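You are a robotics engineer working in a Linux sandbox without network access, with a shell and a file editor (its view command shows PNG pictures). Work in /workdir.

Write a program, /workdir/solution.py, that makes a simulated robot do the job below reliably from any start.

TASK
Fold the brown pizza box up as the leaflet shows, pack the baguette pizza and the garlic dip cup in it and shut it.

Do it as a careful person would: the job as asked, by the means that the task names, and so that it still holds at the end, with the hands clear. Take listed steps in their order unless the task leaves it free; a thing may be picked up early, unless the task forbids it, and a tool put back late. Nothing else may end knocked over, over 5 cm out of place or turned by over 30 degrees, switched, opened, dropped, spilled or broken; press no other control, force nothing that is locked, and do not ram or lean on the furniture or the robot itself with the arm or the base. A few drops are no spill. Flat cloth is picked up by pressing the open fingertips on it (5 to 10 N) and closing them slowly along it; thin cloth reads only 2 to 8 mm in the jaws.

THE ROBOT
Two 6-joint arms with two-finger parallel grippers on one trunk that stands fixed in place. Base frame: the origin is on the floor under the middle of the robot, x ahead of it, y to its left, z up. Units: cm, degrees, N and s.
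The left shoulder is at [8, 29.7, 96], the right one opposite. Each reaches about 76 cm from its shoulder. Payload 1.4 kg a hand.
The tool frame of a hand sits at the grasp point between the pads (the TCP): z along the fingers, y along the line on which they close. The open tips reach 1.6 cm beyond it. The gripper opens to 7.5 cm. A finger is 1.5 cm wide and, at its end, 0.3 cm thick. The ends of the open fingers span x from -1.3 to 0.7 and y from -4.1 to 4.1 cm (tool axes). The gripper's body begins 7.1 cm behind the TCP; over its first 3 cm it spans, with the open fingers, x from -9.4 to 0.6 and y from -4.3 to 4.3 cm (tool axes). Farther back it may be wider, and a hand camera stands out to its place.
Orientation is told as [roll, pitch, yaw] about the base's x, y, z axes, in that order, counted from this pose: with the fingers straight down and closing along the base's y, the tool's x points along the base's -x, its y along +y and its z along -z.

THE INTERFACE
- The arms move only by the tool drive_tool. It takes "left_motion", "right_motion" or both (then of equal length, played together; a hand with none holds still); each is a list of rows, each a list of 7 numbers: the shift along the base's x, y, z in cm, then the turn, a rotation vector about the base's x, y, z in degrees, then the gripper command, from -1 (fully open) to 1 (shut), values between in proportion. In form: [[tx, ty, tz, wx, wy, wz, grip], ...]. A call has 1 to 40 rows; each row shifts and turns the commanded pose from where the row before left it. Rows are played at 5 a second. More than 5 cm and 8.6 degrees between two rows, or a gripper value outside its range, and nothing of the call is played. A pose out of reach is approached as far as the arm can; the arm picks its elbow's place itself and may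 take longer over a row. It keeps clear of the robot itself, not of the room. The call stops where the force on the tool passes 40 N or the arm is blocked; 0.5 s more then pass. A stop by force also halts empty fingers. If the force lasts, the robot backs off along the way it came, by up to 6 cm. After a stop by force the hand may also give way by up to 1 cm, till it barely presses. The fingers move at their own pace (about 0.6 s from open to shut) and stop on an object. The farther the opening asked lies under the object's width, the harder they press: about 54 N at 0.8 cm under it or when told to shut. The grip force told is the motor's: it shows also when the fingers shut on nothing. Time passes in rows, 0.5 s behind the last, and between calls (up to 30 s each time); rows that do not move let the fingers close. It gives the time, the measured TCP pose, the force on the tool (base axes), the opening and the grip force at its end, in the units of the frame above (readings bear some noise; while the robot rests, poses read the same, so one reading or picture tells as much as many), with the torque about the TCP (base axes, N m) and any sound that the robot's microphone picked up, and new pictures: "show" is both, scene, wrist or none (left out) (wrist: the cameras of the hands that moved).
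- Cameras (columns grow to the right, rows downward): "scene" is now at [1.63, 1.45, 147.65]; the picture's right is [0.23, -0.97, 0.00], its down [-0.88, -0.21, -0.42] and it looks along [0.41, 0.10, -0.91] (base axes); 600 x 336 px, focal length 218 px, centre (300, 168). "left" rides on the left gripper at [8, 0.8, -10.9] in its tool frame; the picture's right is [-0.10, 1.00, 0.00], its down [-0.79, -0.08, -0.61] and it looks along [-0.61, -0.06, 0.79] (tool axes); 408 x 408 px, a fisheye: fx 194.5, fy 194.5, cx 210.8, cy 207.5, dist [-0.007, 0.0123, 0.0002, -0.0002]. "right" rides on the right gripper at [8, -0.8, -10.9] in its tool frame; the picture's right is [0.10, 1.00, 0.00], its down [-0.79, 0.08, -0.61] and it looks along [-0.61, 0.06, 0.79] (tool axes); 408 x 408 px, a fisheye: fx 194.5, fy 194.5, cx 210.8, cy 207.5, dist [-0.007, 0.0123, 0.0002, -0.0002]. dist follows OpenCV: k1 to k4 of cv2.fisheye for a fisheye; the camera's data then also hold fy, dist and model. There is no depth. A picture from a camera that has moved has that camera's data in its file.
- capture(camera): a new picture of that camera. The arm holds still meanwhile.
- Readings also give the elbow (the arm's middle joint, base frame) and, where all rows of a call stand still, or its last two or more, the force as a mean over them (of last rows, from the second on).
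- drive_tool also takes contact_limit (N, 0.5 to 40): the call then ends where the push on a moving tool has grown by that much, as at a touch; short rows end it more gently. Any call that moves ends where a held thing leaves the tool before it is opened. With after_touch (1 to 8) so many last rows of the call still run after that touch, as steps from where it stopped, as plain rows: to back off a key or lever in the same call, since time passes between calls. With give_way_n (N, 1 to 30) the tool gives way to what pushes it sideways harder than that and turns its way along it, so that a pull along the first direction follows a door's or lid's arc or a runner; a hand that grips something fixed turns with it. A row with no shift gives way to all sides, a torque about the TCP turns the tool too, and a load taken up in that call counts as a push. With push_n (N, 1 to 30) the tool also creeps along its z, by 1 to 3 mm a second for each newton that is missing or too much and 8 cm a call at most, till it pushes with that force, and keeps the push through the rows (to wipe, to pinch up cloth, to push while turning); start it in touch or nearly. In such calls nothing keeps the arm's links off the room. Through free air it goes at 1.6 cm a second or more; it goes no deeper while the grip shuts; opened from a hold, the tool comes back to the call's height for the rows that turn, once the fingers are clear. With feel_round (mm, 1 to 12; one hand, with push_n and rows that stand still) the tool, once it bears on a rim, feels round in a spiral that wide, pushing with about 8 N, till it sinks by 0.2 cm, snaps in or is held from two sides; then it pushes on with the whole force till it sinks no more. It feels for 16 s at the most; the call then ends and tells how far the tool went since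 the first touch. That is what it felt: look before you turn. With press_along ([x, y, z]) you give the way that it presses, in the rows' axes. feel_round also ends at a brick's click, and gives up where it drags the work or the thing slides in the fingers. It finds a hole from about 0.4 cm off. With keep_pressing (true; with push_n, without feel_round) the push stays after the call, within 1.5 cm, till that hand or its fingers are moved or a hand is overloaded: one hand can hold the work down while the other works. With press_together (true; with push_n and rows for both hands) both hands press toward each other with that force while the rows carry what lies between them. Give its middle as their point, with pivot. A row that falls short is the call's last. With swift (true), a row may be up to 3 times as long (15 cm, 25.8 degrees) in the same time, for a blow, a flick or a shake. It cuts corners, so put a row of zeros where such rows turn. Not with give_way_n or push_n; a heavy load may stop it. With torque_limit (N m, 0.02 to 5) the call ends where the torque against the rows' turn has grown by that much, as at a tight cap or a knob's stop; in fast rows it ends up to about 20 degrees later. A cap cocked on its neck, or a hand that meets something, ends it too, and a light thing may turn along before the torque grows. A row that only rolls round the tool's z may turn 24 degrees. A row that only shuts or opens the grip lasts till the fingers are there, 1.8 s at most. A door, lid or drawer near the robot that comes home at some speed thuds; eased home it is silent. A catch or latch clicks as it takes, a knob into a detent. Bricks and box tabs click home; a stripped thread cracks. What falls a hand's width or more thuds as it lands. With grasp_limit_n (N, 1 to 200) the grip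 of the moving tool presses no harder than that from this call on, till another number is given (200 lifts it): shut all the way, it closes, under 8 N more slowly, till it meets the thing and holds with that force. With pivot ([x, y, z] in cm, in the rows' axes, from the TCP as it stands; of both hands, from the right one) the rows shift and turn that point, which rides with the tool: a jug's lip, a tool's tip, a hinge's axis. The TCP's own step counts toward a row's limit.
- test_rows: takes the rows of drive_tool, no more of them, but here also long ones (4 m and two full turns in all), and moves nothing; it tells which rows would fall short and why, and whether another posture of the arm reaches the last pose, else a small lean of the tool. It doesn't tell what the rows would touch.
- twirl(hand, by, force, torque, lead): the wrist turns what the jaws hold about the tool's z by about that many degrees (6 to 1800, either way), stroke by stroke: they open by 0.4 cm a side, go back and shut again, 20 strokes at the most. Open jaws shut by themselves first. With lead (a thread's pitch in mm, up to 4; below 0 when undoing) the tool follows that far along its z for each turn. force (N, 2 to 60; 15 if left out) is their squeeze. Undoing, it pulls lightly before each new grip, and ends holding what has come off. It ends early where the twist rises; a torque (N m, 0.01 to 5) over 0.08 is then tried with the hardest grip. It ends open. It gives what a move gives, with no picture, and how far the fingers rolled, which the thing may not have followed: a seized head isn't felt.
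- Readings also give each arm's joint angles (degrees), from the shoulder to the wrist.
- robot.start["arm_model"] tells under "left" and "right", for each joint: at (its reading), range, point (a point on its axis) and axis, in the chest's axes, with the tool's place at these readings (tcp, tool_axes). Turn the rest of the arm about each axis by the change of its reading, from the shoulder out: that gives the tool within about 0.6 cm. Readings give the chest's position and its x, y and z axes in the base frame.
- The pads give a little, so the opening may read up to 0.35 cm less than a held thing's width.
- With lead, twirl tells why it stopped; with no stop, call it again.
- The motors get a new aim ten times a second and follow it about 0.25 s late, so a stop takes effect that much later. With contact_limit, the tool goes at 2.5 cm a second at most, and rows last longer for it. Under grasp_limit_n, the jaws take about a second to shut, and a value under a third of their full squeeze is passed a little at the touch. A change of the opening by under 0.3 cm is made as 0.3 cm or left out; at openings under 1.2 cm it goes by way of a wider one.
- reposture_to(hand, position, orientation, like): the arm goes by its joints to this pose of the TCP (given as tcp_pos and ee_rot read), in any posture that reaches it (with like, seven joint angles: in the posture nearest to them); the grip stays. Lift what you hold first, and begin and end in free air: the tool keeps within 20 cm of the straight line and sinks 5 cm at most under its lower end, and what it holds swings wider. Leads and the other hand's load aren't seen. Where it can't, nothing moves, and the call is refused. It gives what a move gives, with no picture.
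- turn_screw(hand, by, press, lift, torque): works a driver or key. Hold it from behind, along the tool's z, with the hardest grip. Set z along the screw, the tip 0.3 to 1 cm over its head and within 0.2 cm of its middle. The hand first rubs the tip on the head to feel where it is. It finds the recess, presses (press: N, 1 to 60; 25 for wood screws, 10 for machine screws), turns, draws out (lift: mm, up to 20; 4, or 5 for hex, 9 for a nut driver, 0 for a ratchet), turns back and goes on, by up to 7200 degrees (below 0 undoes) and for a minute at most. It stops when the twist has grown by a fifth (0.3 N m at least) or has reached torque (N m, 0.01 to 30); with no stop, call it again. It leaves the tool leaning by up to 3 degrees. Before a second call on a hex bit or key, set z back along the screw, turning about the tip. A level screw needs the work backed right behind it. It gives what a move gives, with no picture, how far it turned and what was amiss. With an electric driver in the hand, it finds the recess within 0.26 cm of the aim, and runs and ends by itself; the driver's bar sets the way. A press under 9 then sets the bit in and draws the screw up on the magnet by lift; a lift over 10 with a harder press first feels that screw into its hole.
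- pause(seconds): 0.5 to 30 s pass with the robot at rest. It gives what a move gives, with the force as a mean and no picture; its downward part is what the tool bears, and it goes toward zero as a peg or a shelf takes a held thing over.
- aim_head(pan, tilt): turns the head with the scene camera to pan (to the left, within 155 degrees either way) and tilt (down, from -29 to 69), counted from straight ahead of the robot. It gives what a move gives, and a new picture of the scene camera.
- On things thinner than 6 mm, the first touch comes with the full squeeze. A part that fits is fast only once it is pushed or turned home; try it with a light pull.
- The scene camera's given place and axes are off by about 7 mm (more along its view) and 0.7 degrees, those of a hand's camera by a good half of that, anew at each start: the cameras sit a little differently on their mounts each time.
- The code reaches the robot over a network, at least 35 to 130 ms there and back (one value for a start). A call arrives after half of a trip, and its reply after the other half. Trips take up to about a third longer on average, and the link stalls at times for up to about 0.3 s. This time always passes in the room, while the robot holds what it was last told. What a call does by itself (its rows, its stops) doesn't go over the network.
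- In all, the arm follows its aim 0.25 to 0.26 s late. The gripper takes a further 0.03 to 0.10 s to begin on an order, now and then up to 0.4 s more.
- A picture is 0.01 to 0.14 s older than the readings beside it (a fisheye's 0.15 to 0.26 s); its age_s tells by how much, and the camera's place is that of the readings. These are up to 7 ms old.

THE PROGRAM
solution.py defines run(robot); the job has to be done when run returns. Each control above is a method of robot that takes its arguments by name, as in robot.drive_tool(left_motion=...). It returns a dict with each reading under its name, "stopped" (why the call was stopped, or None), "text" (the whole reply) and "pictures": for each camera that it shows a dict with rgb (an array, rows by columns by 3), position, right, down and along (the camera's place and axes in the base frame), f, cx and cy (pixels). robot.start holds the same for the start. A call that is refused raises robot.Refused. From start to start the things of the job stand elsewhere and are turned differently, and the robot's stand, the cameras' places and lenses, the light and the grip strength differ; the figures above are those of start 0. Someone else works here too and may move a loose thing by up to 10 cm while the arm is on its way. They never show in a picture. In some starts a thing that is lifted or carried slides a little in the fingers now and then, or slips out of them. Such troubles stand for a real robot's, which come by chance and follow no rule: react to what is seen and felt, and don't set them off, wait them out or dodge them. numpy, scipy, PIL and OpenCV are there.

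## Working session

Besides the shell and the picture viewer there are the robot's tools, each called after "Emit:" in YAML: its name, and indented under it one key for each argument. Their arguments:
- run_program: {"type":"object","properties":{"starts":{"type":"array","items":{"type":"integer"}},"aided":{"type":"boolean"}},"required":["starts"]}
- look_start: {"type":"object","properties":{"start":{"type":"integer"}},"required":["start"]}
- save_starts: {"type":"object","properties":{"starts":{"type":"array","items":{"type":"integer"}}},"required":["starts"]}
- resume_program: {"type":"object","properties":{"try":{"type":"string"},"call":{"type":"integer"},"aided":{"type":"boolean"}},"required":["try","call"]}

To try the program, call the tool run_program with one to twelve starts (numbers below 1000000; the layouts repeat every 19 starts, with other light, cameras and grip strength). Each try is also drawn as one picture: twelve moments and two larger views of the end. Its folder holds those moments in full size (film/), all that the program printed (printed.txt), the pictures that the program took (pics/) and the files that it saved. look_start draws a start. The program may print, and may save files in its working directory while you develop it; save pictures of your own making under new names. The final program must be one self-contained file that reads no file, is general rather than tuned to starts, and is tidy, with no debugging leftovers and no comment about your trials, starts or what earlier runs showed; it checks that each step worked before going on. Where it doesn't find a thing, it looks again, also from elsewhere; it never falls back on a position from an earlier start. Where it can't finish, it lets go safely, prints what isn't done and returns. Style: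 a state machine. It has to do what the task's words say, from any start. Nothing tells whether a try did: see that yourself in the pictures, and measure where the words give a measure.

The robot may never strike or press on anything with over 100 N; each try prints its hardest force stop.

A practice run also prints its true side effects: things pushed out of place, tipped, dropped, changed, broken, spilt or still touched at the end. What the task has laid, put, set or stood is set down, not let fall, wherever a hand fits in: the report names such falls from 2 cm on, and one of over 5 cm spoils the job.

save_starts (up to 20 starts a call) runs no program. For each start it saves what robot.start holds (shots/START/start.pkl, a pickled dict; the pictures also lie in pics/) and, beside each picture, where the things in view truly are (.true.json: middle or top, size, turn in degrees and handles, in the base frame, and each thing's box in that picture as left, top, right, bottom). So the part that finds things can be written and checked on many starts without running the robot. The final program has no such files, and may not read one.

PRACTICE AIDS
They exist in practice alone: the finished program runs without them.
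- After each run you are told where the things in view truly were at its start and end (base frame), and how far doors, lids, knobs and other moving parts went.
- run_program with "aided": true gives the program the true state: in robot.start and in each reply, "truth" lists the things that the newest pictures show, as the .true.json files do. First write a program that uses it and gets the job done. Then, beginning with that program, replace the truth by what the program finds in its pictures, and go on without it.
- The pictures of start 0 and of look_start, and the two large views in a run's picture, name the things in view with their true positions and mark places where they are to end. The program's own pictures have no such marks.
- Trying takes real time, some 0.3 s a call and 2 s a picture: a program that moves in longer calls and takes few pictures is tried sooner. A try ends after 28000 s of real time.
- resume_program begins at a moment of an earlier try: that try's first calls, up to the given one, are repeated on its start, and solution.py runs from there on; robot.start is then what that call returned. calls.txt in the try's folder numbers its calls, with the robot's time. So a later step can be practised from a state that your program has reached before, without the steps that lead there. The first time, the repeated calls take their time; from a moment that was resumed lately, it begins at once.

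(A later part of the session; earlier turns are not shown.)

```bash
cd /workdir; ls; wc -l src/*.py devkit.py x3.py
```

```text
L
cal.pkl
cal1.py
cal2.py
cal3.py
cal4.py
crop.py
dev.py
devkit.py
errors.pkl
fmap.py
fmap2.py
kin.py
lib.py
mk.sh
model.py
old
pics
plan_dev.py
r.py
runs
sheet.py
shots
solution.py
src
start0
t.py
view
vis_dev.py
x1.py
x2.py
x3.py
   68 src/a_head.py
  219 src/b_arm.py
  123 src/c_box.py
  331 src/d_sight.py
  108 src/f_moves.py
   96 src/g_fold.py
   63 src/h_ears.py
   55 src/i_front.py
   47 src/j_lid.py
   52 devkit.py
  137 x3.py
 1299 total
```

```bash
cd /workdir; cat src/a_head.py src/b_arm.py
```

```text
"""Folds the pizza box, packs the baguette and the dip cup, and shuts the lid.

Lengths are in cm, angles in degrees, forces in N. A pose is a 4x4 matrix.
The box's frame: u across the box, v from the front wall to the lid, z up from the table.
"""
from collections import namedtuple

import cv2
import numpy as np
from scipy.ndimage import map_coordinates
from scipy.optimize import least_squares
from scipy.spatial.distance import cdist
from scipy.spatial.transform import Rotation

HANDS = ('left', 'right')
X, Y, Z = np.eye(3)


def turn(axis, degrees):
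    axis = np.asarray(axis, float)
    x, y, z = axis / np.linalg.norm(axis)
    K = np.array([[0, -z, y], [z, 0, -x], [-y, x, 0]])
    return np.eye(3) + sin(degrees) * K + (1 - cos(degrees)) * K @ K


def sin(degrees):
    return np.sin(np.radians(degrees))


def cos(degrees):
    return np.cos(np.radians(degrees))


def atan(y, x):
    return np.degrees(np.arctan2(y, x))


def unit(v):
    return v / (np.linalg.norm(v, axis=-1, keepdims=True) + 1e-12)


def cross(a, b):
    return np.array([a[1] * b[2] - a[2] * b[1], a[2] * b[0] - a[0] * b[2], a[0] * b[1] - a[1] * b[0]])


def frame(R, p):
    T = np.eye(4)
    T[:3, :3], T[:3, 3] = R, p
    return T


def inverse(T):
    return frame(T[:3, :3].T, -T[:3, :3].T @ T[:3, 3])


def place(T, points):
    return np.asarray(points, float) @ T[:3, :3].T + T[:3, 3]


def nudge(x):
    """The small move of a rotation vector x[:3] and a shift x[3:]."""
    return frame(Rotation.from_rotvec(x[:3], degrees=True).as_matrix(), x[3:6])


def step_between(A, B):
    """Shift and rotation vector, in the outer axes, that lead from pose A to pose B."""
    return np.r_[B[:3, 3] - A[:3, 3], Rotation.from_matrix(B[:3, :3] @ A[:3, :3].T).as_rotvec(degrees=True)]


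# ---------------------------------------------------------------- the arms

SHOULDER = {'left': np.array([6., 30., 96.]), 'right': np.array([6., -30., 96.])}
UPPER, FORE, FORE_BEND, WRIST, HAND_LEN, HAND_OFF = 26.4, 25.22, 13.76, 7.4, 16.62, 4.41
JOINT_STIFFNESS = np.radians([80., 80, 80, 10, 10, 10])  # N m per degree
TIP, OPEN = 1.6, 7.5
FINGERS_DOWN = np.diag([-1., 1, -1])
Links = namedtuple('Links', 'tool axes points')


def joints_of(hand, T):
    """The six joint angles for a tool pose; out of reach, the arm is stretched."""
    R = T[:3, :3]
    W = T[:3, 3] - R @ [HAND_OFF, 0, HAND_LEN] - SHOULDER[hand]
    q1 = atan(W[1], W[0])
    out, side = np.array([cos(q1), sin(q1), 0]), np.array([-sin(q1), cos(q1), 0])
    across = R[:, 2] @ side
    d = unit(R[:, 2] - across * side)
    k = cross(d, side)
    J = W - WRIST * d - 2 * out
    span = np.hypot(J @ out, J[2])
    bend = np.degrees(np.arccos(np.clip((span ** 2 - UPPER ** 2 - FORE ** 2) / (2 * UPPER * FORE), -1, 1)))
    q2 = atan(J @ out, J[2]) - atan(FORE * sin(bend), UPPER + FORE * cos(bend))
    q3 = bend + FORE_BEND
    q4 = 180 - atan(d @ out, -d[2]) - q2 - q3
    q5 = np.degrees(np.arcsin(np.clip(across, -1, 1)))
    q6 = atan(R[:, 1] @ k, -R[:, 0] @ k)
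    return np.array([q1, q2, q3, q4, q5, q6])


def leeway(q):
    """The least margin to a joint's limit or to the stretched elbow."""
    return min(q[2] - FORE_BEND - 8, 175 - q[2], 88 - abs(q[3]), 88 - abs(q[4]), 118 - abs(q[5]))


def links_of(hand, q):
    """The tool pose and the joints' axes at these joint angles."""
    out, side = np.array([cos(q[0]), sin(q[0]), 0]), np.array([-sin(q[0]), cos(q[0]), 0])
    fore, pitch = q[1] + q[2] - FORE_BEND, 180 - q[1] - q[2] - q[3]
    S = SHOULDER[hand] + 2 * out
    E = S + UPPER * (sin(q[1]) * out + cos(q[1]) * Z)
    J = E + FORE * (sin(fore) * out + cos(fore) * Z)
    d = sin(pitch) * out - cos(pitch) * Z
    W, k = J + WRIST * d, cross(d, side)
    z = cos(q[4]) * d + sin(q[4]) * side
    x = -cos(q[5]) * k + sin(q[5]) * cross(k, z)
    tool = frame(np.array([x, cross(z, x), z]).T, W + HAND_OFF * x + HAND_LEN * z)
    return Links(tool, np.array([Z, side, side, side, k, z]), np.array([SHOULDER[hand], S, E, J, W, W]))


def torques(links, force, at):
    return (np.cross(at - links.points, force) * links.axes).sum(1) / 100


def weight_torques(links):
    _, S, E, J, W, _ = links.points
    total = np.zeros(6)
    for weight, at, carried_by in ((10, place(links.tool, [-3.5, 0, -12]), 6), (4, W, 4),
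                                   (10, (E + 2 * J) / 3, 3), (15, (S + 2 * E) / 3, 2)):
        total[:carried_by] += torques(links, -weight * Z, at)[:carried_by]
    return total


class Arm:
    """Relates where the tool is read to where it truly is.

    The errors are six joint offsets, the mount's tilt (2) and shift (3), the give of the elbow and of the
    wrist under load, the turn (3) and shift (3) of the camera, and six offsets that hold only near one posture.
    """
    USUAL = np.r_[np.zeros(11), .2, .45, np.zeros(12)]
    SPREAD = np.r_[1, 1.5, 1.5, 3, 2, 2, 1, 1, 1, .7, .5, .15, .25, .35, .35, .35, .25, .25, .45, .15, .15, .2, .4, .4, .4]
    CAMERA, PASSING = slice(13, 19), slice(19, 25)

    def __init__(self, hand):
        self.hand = hand
        self.errors = self.USUAL.copy()

    def _mount(self, errors):
        S = SHOULDER[self.hand]
        return frame(np.eye(3), S) @ nudge(np.r_[errors[6:8], 0, errors[8:11]]) @ frame(np.eye(3), -S)

    @staticmethod
    def _give(errors):
        return np.array([0, 0, errors[11], errors[12], errors[12], errors[12]])

    def true_pose(self, read, load=0., errors=None):
        errors = self.errors if errors is None else errors
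        q = joints_of(self.hand, read)
        links = links_of(self.hand, q)
        bent = links_of(self.hand, q + errors[:6] + errors[self.PASSING] + self._give(errors) * (weight_torques(links) + load)).tool
        return self._mount(errors) @ bent @ inverse(links.tool) @ read

    def command(self, T, force=None, at=None):
        """Joint angles to ask for so that the tool is truly at T and exerts `force` at the point `at`."""
        back = inverse(self._mount(self.errors))
        q = joints_of(self.hand, back @ T)
        links, give = links_of(self.hand, q), self._give(self.errors)
        q = q - self.errors[:6] - self.errors[self.PASSING] - give * weight_torques(links)
        if force is not None:
            q = q + torques(links, force, place(back, at)) * (1 / JOINT_STIFFNESS + give)
        return q


def hand_balls(width):
    """Spheres (x, y, z, radius) in the tool's frame that cover the gripper and its camera."""
    balls = [(x, y, -7.8, 1.3) for x in (-8.2, -5.7, -3.1, -.5) for y in (-3.2, -1.1, 1.1, 3.2)]
    balls += [(-4.4, 0, z, 3.2) for z in (-10.5, -13, -15.5)]
    balls += [(x, 0, -12, .9) for x in (0, 1.5, 3, 4.5, 6)] + [(8.6, 0, -11.8, 2.2)]
    finger = ((-.7, 1.1, -5.8, 1.4), (-3, 1.1, -5.8, 1.4), (-5.3, 1.1, -5.8, 1.4), (-7.8, 1.1, -6.2, 1.5),
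              (-.4, .8, -3.4, 1), (-2.2, .8, -3.4, 1), (-4, .7, -3.6, .9), (-.2, .5, -1.6, .7),
              (-1.4, .5, -1.6, .7), (-2.5, .5, -1.9, .6), (0, .3, -.2, .5), (-1.2, .3, -.2, .5))
    balls += [(x, s * (width / 2 + y), z, r) for s in (-1, 1) for x, y, z, r in finger]
    return np.array(balls)


def arm_balls(hand, q, width):
    """Spheres over the hand and wrist, and spheres over the upper arm and forearm."""
    links = links_of(hand, q)
    _, S, E, J, W, _ = links.points
    side, k = links.axes[1], links.axes[4]
    balls = hand_balls(width)
    wrist = [[*(J + 1.5 * side), 4], [*(J - 1.5 * side), 4], [*(W + 3.5 * k), 3.8], [*(W + 8 * k), 4.2], [*W, 3.6]]
    knee = E + 6 * (sin(q[1] + q[2] - 90) * cross(side, Z) + cos(q[1] + q[2] - 90) * Z)
    t = np.linspace(0, 1, 6)[:, None]
    return (np.vstack([np.c_[place(links.tool, balls[:, :3]), balls[:, 3]], wrist]),
            np.vstack([np.c_[S + t * (E - S), 4.5 + 1.5 * t], np.c_[knee + t * (J - knee), 5.2 - 1.4 * t]]))


def trunk_gap(balls):
    """Clearance from the robot's own platform and mast."""
    platform = np.hypot(np.maximum(balls[:, 0] - 16.5, 0), np.maximum(balls[:, 2] - 89, 0))
    mast = np.hypot(balls[:, 0], balls[:, 1]) - 13
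    return (np.minimum(platform, mast) - balls[:, 3]).min()


def gap(A, B):
    return (cdist(A[:, :3], B[:, :3]) - A[:, None, 3] - B[None, :, 3]).min(initial=99.)


Goal = namedtuple('Goal', 'pose width force at', defaults=(None, None, None))


class Body:
    """Drives the two arms to true poses and keeps the newest readings."""

    def __init__(self, robot):
        self.robot, self.reading = robot, robot.start
        self.arms = {hand: Arm(hand) for hand in HANDS}
        self.aim = {hand: self.read_pose(hand) for hand in HANDS}
        self.opening = {hand: min(self.width(hand), OPEN) for hand in HANDS}

    def read_pose(self, hand):
        R = Rotation.from_euler('xyz', self.reading[hand + '_ee_rot'], degrees=True).as_matrix()
        return frame(R @ FINGERS_DOWN, self.reading[hand + '_tcp_pos'])

    def load(self, hand):
        return (joints_of(hand, self.read_pose(hand)) - joints_of(hand, self.aim[hand])) * JOINT_STIFFNESS

    def pose(self, hand):
        return self.arms[hand].true_pose(self.read_pose(hand), self.load(hand))

    def joints(self, hand):
        return joints_of(hand, self.pose(hand))

    def balls(self, hand):
        return np.vstack(arm_balls(hand, self.joints(hand), self.width(hand)))

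    def width(self, hand):
        return self.reading[hand + '_gripper_width']

    def squeeze(self, hand):
        return self.reading[hand + '_grasp_force']

    def force(self, hand):
        return np.array(self.reading[hand + '_force'])

    def _row(self, hand, step):
        return [*map(float, step), float(np.clip(1 - 2 * self.opening[hand] / OPEN, -1, 1))]

    def _rows(self, hand, goals, speed, spin):
        rows = []
        for goal in goals:
            target = self.aim[hand]
            if goal.pose is not None:
                target = links_of(hand, self.arms[hand].command(goal.pose, goal.force, goal.at)).tool
            step = step_between(self.aim[hand], target)
            n = int(max(np.linalg.norm(step[:3]) / speed, np.linalg.norm(step[3:]) / spin)) + 1
            self.aim[hand] = target
            if goal.width is not None:
                self.opening[hand] = goal.width
            rows += [self._row(hand, step / n)] * n
        return rows

    def play(self, rows, wait=0, **options):
        """Plays rows for one or both hands; tells whether all were played."""
        n = max(map(len, rows.values())) + wait
        rows = {hand: r + [self._row(hand, np.zeros(6))] * (n - len(r)) for hand, r in rows.items()}
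        for first in range(0, n, 40):
            motions = {hand + '_motion': r[first:first + 40] for hand, r in rows.items()}
            self.reading = self.robot.drive_tool(**motions, **options)
            short = [h for h in rows if self.reading['stopped'] or h + ' hand out of reach' in self.reading['text']]
            for hand in short:
                self.aim[hand] = self.read_pose(hand)
            if short:
                return False
        return True

    def strayed(self, hand):
        """In free air: tells whether the tool rests off its aim, and then counts on from where it is."""
        off = step_between(self.aim[hand], self.read_pose(hand))
        if np.linalg.norm(off[:3]) < .7 and np.linalg.norm(off[3:]) < 2.2:
            return False
        self.aim[hand] = self.read_pose(hand)
        return True

    def move(self, hand, *goals, speed=2., spin=7., **options):
        return self.play({hand: self._rows(hand, goals, speed, spin)}, **options)
```

```bash
cd /workdir; cat src/c_box.py src/d_sight.py
```

```text
# ---------------------------------------------------------------- the box and the bench

CARD = .3
NOTHING = np.zeros((0, 4))
Panel = namedtuple('Panel', 'parent crease axis outline')


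def _mirrored(points):
    return [(-u, v) for u, v in points[::-1]]


def _whole(half):
    return half + _mirrored(half)


def _cut_pattern():
    """Each panel with its parent, a point on its crease, the axis of its fold and its outline in the flat blank."""
    panels = {
        'base': Panel(None, None, None, _whole([(9.05, -9.55), (9.05, 9.55)])),
        'front': Panel('base', (0, -9.55), (-1, 0), _whole([(9.05, -13.87), (9.05, -9.55)])),
        'top': Panel('front', (0, -13.87), (-1, 0), _whole([(8.7, -14.55), (8.7, -13.87)])),
        'inner': Panel('top', (0, -14.55), (-1, 0), _whole(
            [(3.3, -18.53), (3.6, -18.83), (6.4, -18.83), (6.7, -18.53), (8.4, -18.53), (8.7, -14.55)])),
        'back': Panel('base', (0, 9.55), (1, 0), _whole([(9.05, 9.55), (9.05, 13.87)])),
        'lid': Panel('back', (0, 13.87), (1, 0), _whole([(8.58, 13.87), (8.58, 32.)])),
        'flap': Panel('lid', (0, 32.), (1, 0), _whole([(7.95, 32.), (6.85, 35.35)]))}
    for s, tag in ((1, '+'), (-1, '-')):
        put = list if s > 0 else _mirrored
        panels['side' + tag] = Panel('base', (9.05 * s, 0), (0, -s), put(
            [(9.05, -9.22), (13.35, -9.22), (13.35, 9.22), (9.05, 9.22)]))
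        panels['fear' + tag] = Panel('side' + tag, (0, -9.22), (-1, 0), put(
            [(9.33, -14.67), (12.1, -14.67), (13.08, -12.7), (13.08, -9.22), (9.33, -9.22)]))
        panels['bear' + tag] = Panel('side' + tag, (0, 9.22), (1, 0), put(
            [(9.33, 9.22), (13.08, 9.22), (13.08, 12.2), (12.1, 14.09), (9.33, 14.09)]))
        panels['wing' + tag] = Panel('lid', (8.58 * s, 0), (0, -s), put(
            [(8.58, 14.4), (9.8, 15.05), (10.8, 16.2), (11.93, 18.25), (11.93, 29.85), (8.58, 31.2)]))
    return panels


PANELS = _cut_pattern()
HINGES = [name for name in PANELS if name != 'base']


def panel_frames(angles):
    """For each panel the move from the flat blank to its folded place, in the box's frame."""
    frames = {'base': np.eye(4)}
    for name in HINGES:
        panel = PANELS[name]
        R, at = turn([*panel.axis, 0], angles[name]), np.array([*panel.crease, CARD / 2])
        frames[name] = frames[panel.parent] @ frame(R, at - R @ at)
    return frames


def _along_rim(outline, pitch, margin):
    """Points along a panel's outline, each with the outward direction."""
    rim = np.array(outline, float)
    for a, b in zip(rim, np.roll(rim, -1, 0)):
        length, along = np.linalg.norm(b - a), unit(b - a)
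        outward = np.array([along[1], -along[0]])
        outward *= -1 if cv2.pointPolygonTest(np.float32(rim), tuple((a + b) / 2 + .05 * outward), False) > 0 else 1
        for t in np.arange(margin, length - margin, pitch):
            yield a + t * along, outward


def _scatter(outline, pitch=1.2):
    """Points over a panel's mid-plane and along its rim."""
    points = [point for point, _ in _along_rim(outline, pitch, 0)]
    (u0, v0), (u1, v1) = np.min(outline, 0), np.max(outline, 0)
    points += [(u, v) for u in np.arange(u0, u1, pitch) for v in np.arange(v0, v1, pitch)
               if cv2.pointPolygonTest(np.float32(outline), (u, v), True) > .4]
    return np.c_[points, np.full(len(points), CARD / 2)]


def _panel_map():
    """The flat blank drawn at 20 cells a cm; each cell holds its panel's number."""
    cells = np.full((1600, 1600), -1, np.int32)
    for k, panel in enumerate(PANELS.values()):
        cv2.fillPoly(cells, [np.int32(np.round(np.array(panel.outline) * 20 + 800))], k)
    return cells


SCATTER = {name: _scatter(panel.outline) for name, panel in PANELS.items()}
PANEL_MAP = _panel_map()


def panel_at(points):
    cells = np.clip(np.round(points[..., :2] * 20 + 800), 0, 1599).astype(int)
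    return PANEL_MAP[cells[..., 1], cells[..., 0]]


class Scene:
    """What is known of the bench and the things on it."""

    def __init__(self):
        self.table = 74.
        self.box = None
        self.angles = dict.fromkeys(HINGES, 0.)
        self.front_edge = self.right_edge = None
        self.clutter = NOTHING
        self.food = {}

    def box_points(self, without=()):
        frames = panel_frames(self.angles)
        return np.vstack([place(frames[name], SCATTER[name]) for name in PANELS if name not in without])

    def box_balls(self, without=()):
        """Spheres over the parts of the box that stand off the table."""
        points = self.box_points(without)
        points = points[points[:, 2] > .7]
        return np.c_[place(self.box, points), np.full(len(points), CARD / 2)]

    def food_balls(self, without=()):
        return np.vstack([NOTHING] + [np.c_[place(pose, FOOD[name].balls[:, :3]), FOOD[name].balls[:, 3]]
                                      for name, pose in self.food.items() if name not in without])

    def obstacles(self, without=()):
        return np.vstack([self.box_balls(without), self.food_balls(without), self.clutter])


Food = namedtuple('Food', 'length width height balls')
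FOOD = {'baguette': Food(15., 5.2, 2.6, np.array([(x, y, 1.3, 1.5) for x in np.linspace(-6, 6, 9) for y in (-1.2, 1.2)])),
        'cup': Food(5.4, 5.4, 2.9, np.array([(1.4 * cos(a), 1.4 * sin(a), 1.8, 1.5) for a in range(0, 360, 60)]))}


# ---------------------------------------------------------------- pictures

def blur(image, sigma):
    return cv2.GaussianBlur(image, (0, 0), sigma)


def sample(image, pixels, outside=0.):
    return map_coordinates(image, [pixels[..., 1], pixels[..., 0]], order=1, cval=outside)


class View:
    """A picture with its lens, and the maps in which card and edges are looked for."""

    def __init__(self, camera, picture):
        self.camera, self.lens = camera, picture
        axes = np.array([picture['right'], picture['down'], picture['along']]).T
        self.given = frame(Rotation.from_matrix(axes).as_matrix(), picture['position'])
        colour = np.log(blur(np.float32(picture['rgb']), .6) + 6)
        rows, columns = np.indices(colour.shape[:2])
        self.light = np.log(np.exp(colour).mean(-1))
        if camera == 'scene':
            grey, dark, self.inside = colour.reshape(-1, 3), np.median(self.light) - .6, rows >= 0
        else:
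            grey = colour[335:395, 180:240].reshape(-1, 3)  # the gripper's housing
            dark, self.inside = np.median(grey.mean(1)) + .35, np.hypot(columns - 204, rows - 204) < 212
        self.tint = colour - colour[..., 1:2] - np.median(grey - grey[:, 1:2], 0)
        self.card = np.clip((self.tint[..., 0] - self.tint[..., 2] - .06) / .34, 0, 1)
        self.clear = np.float32(self.inside & ((self.light > dark) | (self.card > .7)))
        self.busy = np.sqrt(blur(sum(g ** 2 for g in np.gradient(self.light)), 1.2))

    def project(self, camera, points):
        lens, seen = self.lens, place(inverse(camera), points)
        if 'dist' in lens:
            off = np.hypot(seen[..., 0], seen[..., 1]) + 1e-9
            angle = np.arctan2(off, seen[..., 2])
            scale = angle * np.polyval([*lens['dist'][::-1], 1], np.minimum(angle, 1.6) ** 2) / off
        else:
            scale = 1 / np.maximum(seen[..., 2], 1e-3)
        return seen[..., :2] * scale[..., None] * [lens['f'], lens.get('fy', lens['f'])] + [lens['cx'], lens['cy']]

    def fingertip(self, near):
        """The point of the dark finger that ends near this pixel, if it stands out."""
        corner = np.round(near).astype(int) - 18
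        patch = cv2.resize(np.exp(self.light[corner[1]:corner[1] + 37, corner[0]:corner[0] + 37]), None, fx=4, fy=4)
        dark, bright = np.percentile(patch[-20:], 5), np.percentile(patch[:50], 20)
        if bright < 1.7 * dark:
            return None
        parts = cv2.connectedComponents(np.uint8(patch < (dark + bright) / 2))[1]
        rows, columns = np.nonzero(parts == np.bincount(parts[-20:][parts[-20:] > 0]).argmax())
        if rows.min() < 4:
            return None
        return corner + (np.array([columns[rows < rows.min() + 8].mean(), rows.min()]) + .5) / 4 - .5


def behind(balls, eye, points, margin):
    """Tells which of the points the spheres hide from the eye."""
    rays, centres = points - eye, balls[:, :3] - eye
    depth = unit(rays) @ centres.T
    off = np.sqrt(np.maximum((centres ** 2).sum(1) - depth ** 2, 0))
    return ((depth > 3) & (depth < np.linalg.norm(rays, axis=1)[:, None] + 1) & (off < balls[:, 3] + margin)).any(1)


class Edges:
    """The edges of the folded box that an eye can see: against the background (`outer`), or raised rims over card."""
    _rim = [(k, *point, *outward) for k, panel in enumerate(PANELS.values())
            for point, outward in _along_rim(panel.outline, .5, .35)]
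    PANEL = np.array(_rim)[:, 0].astype(int)
    POINT, OUTWARD = np.insert(np.array(_rim)[:, 1:3], 2, CARD / 2, 1), np.insert(np.array(_rim)[:, 3:], 2, 0, 1)
    CUT = panel_at(POINT + .15 * OUTWARD) < 0

    def __init__(self, frames, eye):
        """All in the box's frame; `frames` holds the panels' frames in their order."""
        axes = frames[self.PANEL, :3, :3]
        middle, outward, face = self.placed(frames, self.PANEL, self.POINT), np.einsum('nij,nj->ni', axes, self.OUTWARD), axes[:, :, 2]
        ray = unit(middle - eye)
        aside = unit(np.cross(np.cross(face, outward), ray))
        aside *= np.where((aside * outward).sum(1) < 0, -1, 1)[:, None]
        hits = self._hits(frames, eye, middle + .1 * aside)
        hits[self.PANEL, np.arange(len(middle))] = np.inf
        seen = (1 - hits.min(0)) * np.linalg.norm(middle - eye, axis=1) < .35
        covered = [np.isfinite(self._hits(frames, eye, middle + step * aside)).any(0) for step in (.4, 1.)]
        outer, facing = ~covered[0] & ~covered[1], (ray * outward).sum(1) < 0
        keep = seen & (outer | covered[0] & self.CUT & (middle[:, 2] > .8))
        rise = np.sign((aside * face).sum(1)) * np.where(facing, np.where(outer, .08, 0), CARD / 2)
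        self.panel, self.local, self.outer = self.PANEL[keep], (self.POINT + rise[:, None] * Z)[keep], outer[keep]
        self.along, self.aside = np.cross(face, outward)[keep], aside[keep]
        self.points = self.placed(frames, self.panel, self.local)

    @staticmethod
    def placed(frames, panel, local):
        return np.einsum('nij,nj->ni', frames[panel, :3, :3], local) + frames[panel, :3, 3]

    @staticmethod
    def _hits(frames, eye, targets):
        """For each panel and target, the share of the way at which the ray meets that panel."""
        start = np.einsum('kji,kj->ki', frames[:, :3, :3], eye - frames[:, :3, 3])[:, None]
        rays = (targets - eye) @ frames[:, :3, :3]
        hits = np.full(rays.shape[:2], np.inf)
        for level in (.03, CARD - .03):
            share = (level - start[..., 2]) / (rays[..., 2] + 1e-9)
            met = (panel_at(start + share[..., None] * rays) == np.arange(len(frames))[:, None]) & (share > 0)
            hits = np.where(met, np.minimum(hits, share), hits)
        return hits


Shot = namedtuple('Shot', 'view read load width hiding')


class Sight:
    """A Kalman filter over the box's place, its folds and the errors of the arms and cameras, fed by pictures."""
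    PLACE, FOLDS = slice(0, 4), slice(4, 18)
    OWN = {'left': slice(18, 43), 'right': slice(43, 68), 'scene': slice(68, 74)}
    FINGERTIP = np.array([.68, .19, TIP])  # as the camera sees it; y counts from the pad

    def __init__(self, body, scene):
        self.body, self.scene = body, scene
        self.state = np.r_[0, 0, scene.table, 0, np.zeros(14), Arm.USUAL, Arm.USUAL, np.zeros(6)]
        self.doubt = np.diag(np.r_[30, 30, 2, 40, np.full(14, .3), Arm.SPREAD, Arm.SPREAD, .5, .5, .5, .5, .5, .9] ** 2)
        self.mounts = {hand: inverse(body.read_pose(hand)) @ View(hand, body.reading['pictures'][hand]).given for hand in HANDS}
        self.postures = {hand: body.joints(hand) for hand in HANDS}
        self._publish()

    def _publish(self):
        self.scene.box, self.scene.table = self._box(self.state), self.state[2]
        self.scene.angles = dict(zip(HINGES, self.state[self.FOLDS]))
        for hand in HANDS:
            self.body.arms[hand].errors = self.state[self.OWN[hand]]

    @staticmethod
    def _box(state):
        return frame(turn(Z, state[3]), state[:3])

    def _frames(self, state):
        return np.array([*panel_frames(dict(zip(HINGES, state[self.FOLDS]))).values()])

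    def camera(self, shot, state=None):
        """Where the camera truly was."""
        name = shot.view.camera
        errors = (self.state if state is None else state)[self.OWN[name]]
        if name == 'scene':
            return shot.view.given @ nudge(errors)
        return self.body.arms[name].true_pose(shot.read, shot.load, errors) @ self.mounts[name] @ nudge(errors[Arm.CAMERA])

    def shoot(self, camera):
        body = self.body
        view = View(camera, body.robot.capture(camera=camera)['pictures'][camera])
        arms = np.vstack([body.balls(hand) + [0, 0, 0, .2 if hand == camera else 1] for hand in HANDS])
        if camera == 'scene':
            return Shot(view, None, None, None, arms)
        return Shot(view, view.given @ inverse(self.mounts[camera]), body.load(camera), body.width(camera), arms)

    # What the robot's own work changes

    def box_may_move(self, shift, spin, to=None):
        if to is not None:
            self.state[[0, 1, 3]] = *to[:2, 3], atan(to[1, 0], to[0, 0])
        self.doubt[[0, 1, 3], [0, 1, 3]] += np.square([shift, shift, spin])
        self._publish()

    def expect(self, spread, **angles):
        """These folds should now stand at these angles, each give or take `spread`."""
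        for name, angle in angles.items():
            k = self.FOLDS.start + HINGES.index(name)
            self.state[k], self.doubt[k], self.doubt[:, k] = angle, 0, 0
            self.doubt[k, k] = spread ** 2
        self._publish()

    def may_bend(self, spread, **shares):
        """These folds may have moved together, each by its share of `spread`."""
        way = np.zeros(len(self.state))
        way[self.FOLDS] = [shares.get(name, 0) for name in HINGES]
        self.doubt += spread ** 2 * np.outer(way, way)

    def spread(self, *names):
        """The doubt that is left about the sum of these folds."""
        picked = [self.FOLDS.start + HINGES.index(name) for name in names]
        return np.sqrt(self.doubt[np.ix_(picked, picked)].sum())

    # Fitting the box to a picture

    def _edges(self, shot, state):
        """The edges in view, with their pixels and their outward normals in the picture."""
        view, box = shot.view, self._box(state)
        camera = inverse(box) @ self.camera(shot, state)
        edges = Edges(self._frames(state), camera[:3, 3])
        pixels = view.project(camera, edges.points)
        along = unit(view.project(camera, edges.points + .1 * edges.along) - pixels)
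        normals = along[:, ::-1] * [1, -1]
        normals *= np.sign(((view.project(camera, edges.points + .1 * edges.aside) - pixels) * normals).sum(1))[:, None]
        hiding = np.vstack([shot.hiding, self.scene.food_balls()])
        keep = (sample(np.float32(view.inside), pixels) > .9) & ~behind(hiding, place(box, camera[:3, 3]), place(box, edges.points), .15)
        return edges.panel[keep], edges.local[keep], edges.outer[keep], pixels[keep], normals[keep]

    @staticmethod
    def _profile(view, outer, pixels, normals, steps):
        """How much of an edge there is at these steps along each normal, from 0 to about 1."""
        def at(image, shift):
            return sample(image, pixels[:, None] + normals[:, None] * (steps + shift)[:, None])
        step = .6 * (at(view.card, -1) - at(view.card, 1)) + .5 * (at(view.card, -3) - at(view.card, 3))
        ridge = np.tanh((at(view.busy, 0) - (at(view.busy, -5) + at(view.busy, 5)) / 2) / .06)
        return np.where(outer[:, None], step, ridge), np.minimum(at(view.clear, -3.5), at(view.clear, 3.5)) > .9

    def _agreement(self, shot, state, panels):
        panel, _, outer, pixels, normals = self._edges(shot, state)
        picked = np.isin(panel, panels)
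        strength, clear = self._profile(shot.view, outer[picked], pixels[picked], normals[picked], np.arange(-1.5, 1.6, .75))
        return ((strength.max(1, initial=0) - .35) * clear.all(1)).sum()

    def _scan(self, shot, state, doubt):
        """Tries the doubtful folds through their whole range; gives the state and the panels that were not made out."""
        unseen = []
        spreads, ways = np.linalg.eigh(doubt[self.FOLDS, self.FOLDS])
        doubtful = [(np.sqrt(s), w) for s, w in zip(spreads[::-1], ways.T[::-1]) if s > 3.5 ** 2]
        for spread, way in doubtful * (1 + (len(doubtful) > 1)):
            way = np.r_[np.zeros(4), way, np.zeros(len(state) - 18)]
            panels = np.flatnonzero(abs(self._frames(state + way) - self._frames(state)).max((1, 2)) > .03)
            done = (state - self.state) @ way
            steps = np.arange(-3 * spread, 3 * spread, 1.5 if len(panels) > 3 else 2.5)
            trials = [(step, state + (step - done) * way) for step in steps]
            trials = [(step, trial) for step, trial in trials if trial[self.FOLDS][abs(way[self.FOLDS]) > .3].min() > -25]
            scores = [self._agreement(shot, trial, panels) - (step / spread) ** 2 for step, trial in trials]
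            unseen = [k for k in unseen if k not in panels]
            if max(scores) > 2.5:
                state = trials[np.argmax(scores)][1]
            else:
                unseen += list(panels)
        return state, unseen

    def _tips(self, shot):
        """The fingertips in the tool's frame and in the picture."""
        if shot.view.camera == 'scene' or shot.width < OPEN - .2:
            return np.zeros((0, 3)), np.zeros((0, 2))
        mount = self.mounts[shot.view.camera]
        tips = [(self.FINGERTIP + Y * shot.width / 2) * [1, s, 1] for s in (-1, 1)]
        found = [(tip, shot.view.fingertip(shot.view.project(mount, tip))) for tip in tips]
        found = [pair for pair in found if pair[1] is not None]
        return np.reshape([tip for tip, _ in found], (-1, 3)), np.reshape([pixel for _, pixel in found], (-1, 2))

    def _refine(self, shot, state, doubt, skipped, rounds, widest):
        """Pulls the state to the nearest edges; gives it with its doubt and the count and share of edges that fit."""
        view, own = shot.view, self.OWN[shot.view.camera]
        tips, tip_pixels = self._tips(shot)
        free = np.r_[0:18, own.start:own.stop]
        for k in range(rounds):
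            if k % 3 == 0:
                found = self._edges(shot, state)
                panel, local, outer, _, normals = (a[~np.isin(found[0], skipped)] for a in found)

                def predict(x):
                    pixels = view.project(inverse(self._box(x)) @ self.camera(shot, x), Edges.placed(self._frames(x), panel, local))
                    seen = view.project(self.mounts[view.camera] @ nudge(x[own][Arm.CAMERA]), tips) if len(tips) else tip_pixels
                    return pixels, np.r_[(pixels * normals).sum(1), seen.ravel()]
                base = predict(state)[1]
                slopes = np.zeros((len(base), len(state)))
                slopes[:, free] = np.transpose([predict(state + step)[1] - base for step in .02 * np.eye(len(state))[free]]) / .02
                vague = 3 * np.sqrt(((slopes @ doubt) * slopes).sum(1))[:len(panel)]
            pixels, now = predict(state)
            reach = np.maximum(np.minimum(vague, widest) * .6 ** k, 2.5)
            steps = np.arange(-reach.max(initial=3) - 1, reach.max(initial=3) + 1.1, .25)
            strength, clear = self._profile(view, outer, pixels, normals, steps)
            strength *= clear & (abs(steps) < reach[:, None] + 1)
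            best = steps[np.argmax(strength * np.exp(-.3 * (steps / reach[:, None]) ** 2), 1)]
            peak = np.where(abs(steps - best[:, None]) < 2, strength, 0)
            top = peak.max(1, initial=0)
            share = np.maximum(peak - .75 * top[:, None], 0)
            misses = np.r_[share @ steps / (share.sum(1) + 1e-9), tip_pixels.ravel() - now[len(panel):]]
            trust = np.r_[(top > .35) * np.where(outer, 1 / 1.5 ** 2, 1 / 3 ** 2), np.full(tips.size // 3 * 2, 2.)]
            scale = np.r_[np.maximum(reach / 3, .8), np.full(tips.size // 3 * 2, max(8 * .6 ** k, 1.))]
            move = np.zeros(len(state))
            for _ in range(4):
                weights = trust / (1 + ((misses - slopes @ move) / scale) ** 2)
                after = np.linalg.inv(np.linalg.inv(doubt) + slopes.T @ (weights[:, None] * slopes))
                move = after @ (slopes.T @ (weights * misses) + np.linalg.solve(doubt, self.state - state))
            state = state + move
        fits = ((top > .35) & (abs(misses - slopes @ move)[:len(panel)] < 1.3))[outer]
        return state, (after + after.T) / 2, fits.sum(), fits.sum() / max(clear[outer][:, len(steps) // 2].sum(), 1)

    def _search(self, shot, span, spin):
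        """The state with the box where its shape best matches the card in the picture."""
        view, state, camera = shot.view, self.state.copy(), self.camera(shot)
        edges = Edges(self._frames(state), place(inverse(self._box(state)), camera[:3, 3]))
        around = (edges.points + 1.6 * edges.aside)[edges.outer][::3]
        points = np.vstack([(edges.points - 1.2 * edges.aside)[edges.outer][::3], self.scene.box_points()[::9], around])
        signs = np.r_[np.ones(len(points) - len(around)), -1.5 * np.ones(len(around))]
        image = blur((view.card - .5) * view.clear, 1)
        for reach, turns, pitch in ((span, spin, 1.5), (1.5, 4, .5)):
            shifts = np.mgrid[-reach:reach + .1:pitch, -reach:reach + .1:pitch, 0:1].reshape(3, -1).T + state[:3]
            yaws = state[3] + np.arange(-turns, turns + .1, 2.6 * pitch)
            scores = np.array([sample(image, view.project(camera, shifts[:, None] + points @ turn(Z, yaw).T)) @ signs for yaw in yaws])
            best = np.unravel_index(scores.argmax(), scores.shape)
            state[:4] = *shifts[best[1]], yaws[best[0]]
        return state

    def _fit(self, shot, state, doubt, widest):
        vague = np.sqrt(np.diag(doubt)[self.FOLDS]) > 3.5
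        if vague.any():
            moved = abs(self._frames(state + np.r_[np.zeros(4), vague, np.zeros(len(state) - 18)]) - self._frames(state))
            state = self._refine(shot, state, doubt, np.flatnonzero(moved.max((1, 2)) > 1e-6), 3, widest)[0]
        state, unseen = self._scan(shot, state, doubt)
        return self._refine(shot, state, doubt, unseen, 6, 7 if vague.any() else widest)

    def _forget_posture(self, shot):
        hand = shot.view.camera
        posture = joints_of(hand, shot.read)
        kept = np.exp(-np.linalg.norm(posture - self.postures[hand]) / 50 - .05)
        picked = np.arange(len(self.state))[self.OWN[hand]][Arm.PASSING]
        self.postures[hand] = posture
        self.state[picked] *= kept
        self.doubt[picked] *= kept
        self.doubt[:, picked] *= kept
        self.doubt[picked, picked] += (1 - kept ** 2) * Arm.SPREAD[Arm.PASSING] ** 2

    def observe(self, shot, span=12., spin=24.):
        """Updates the estimate from a picture; tells whether the box was made out in it."""
        if shot.view.camera in HANDS:
            self._forget_posture(shot)
        state, doubt, count, share = self._fit(shot, self.state, self.doubt, 14)
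        if share < .75:
            loose = self.doubt.copy()
            loose[[0, 1, 3], [0, 1, 3]] += 16, 16, 50
            again = self._fit(shot, self._search(shot, span, spin), loose, 14)
            if again[3] > share + .1 and again[2] > count:
                state, doubt, count, share = again
        self.last = count, share
        if count < 20 or share < .55:
            return False
        self.state, self.doubt = state, doubt
        self._publish()
        return True
```

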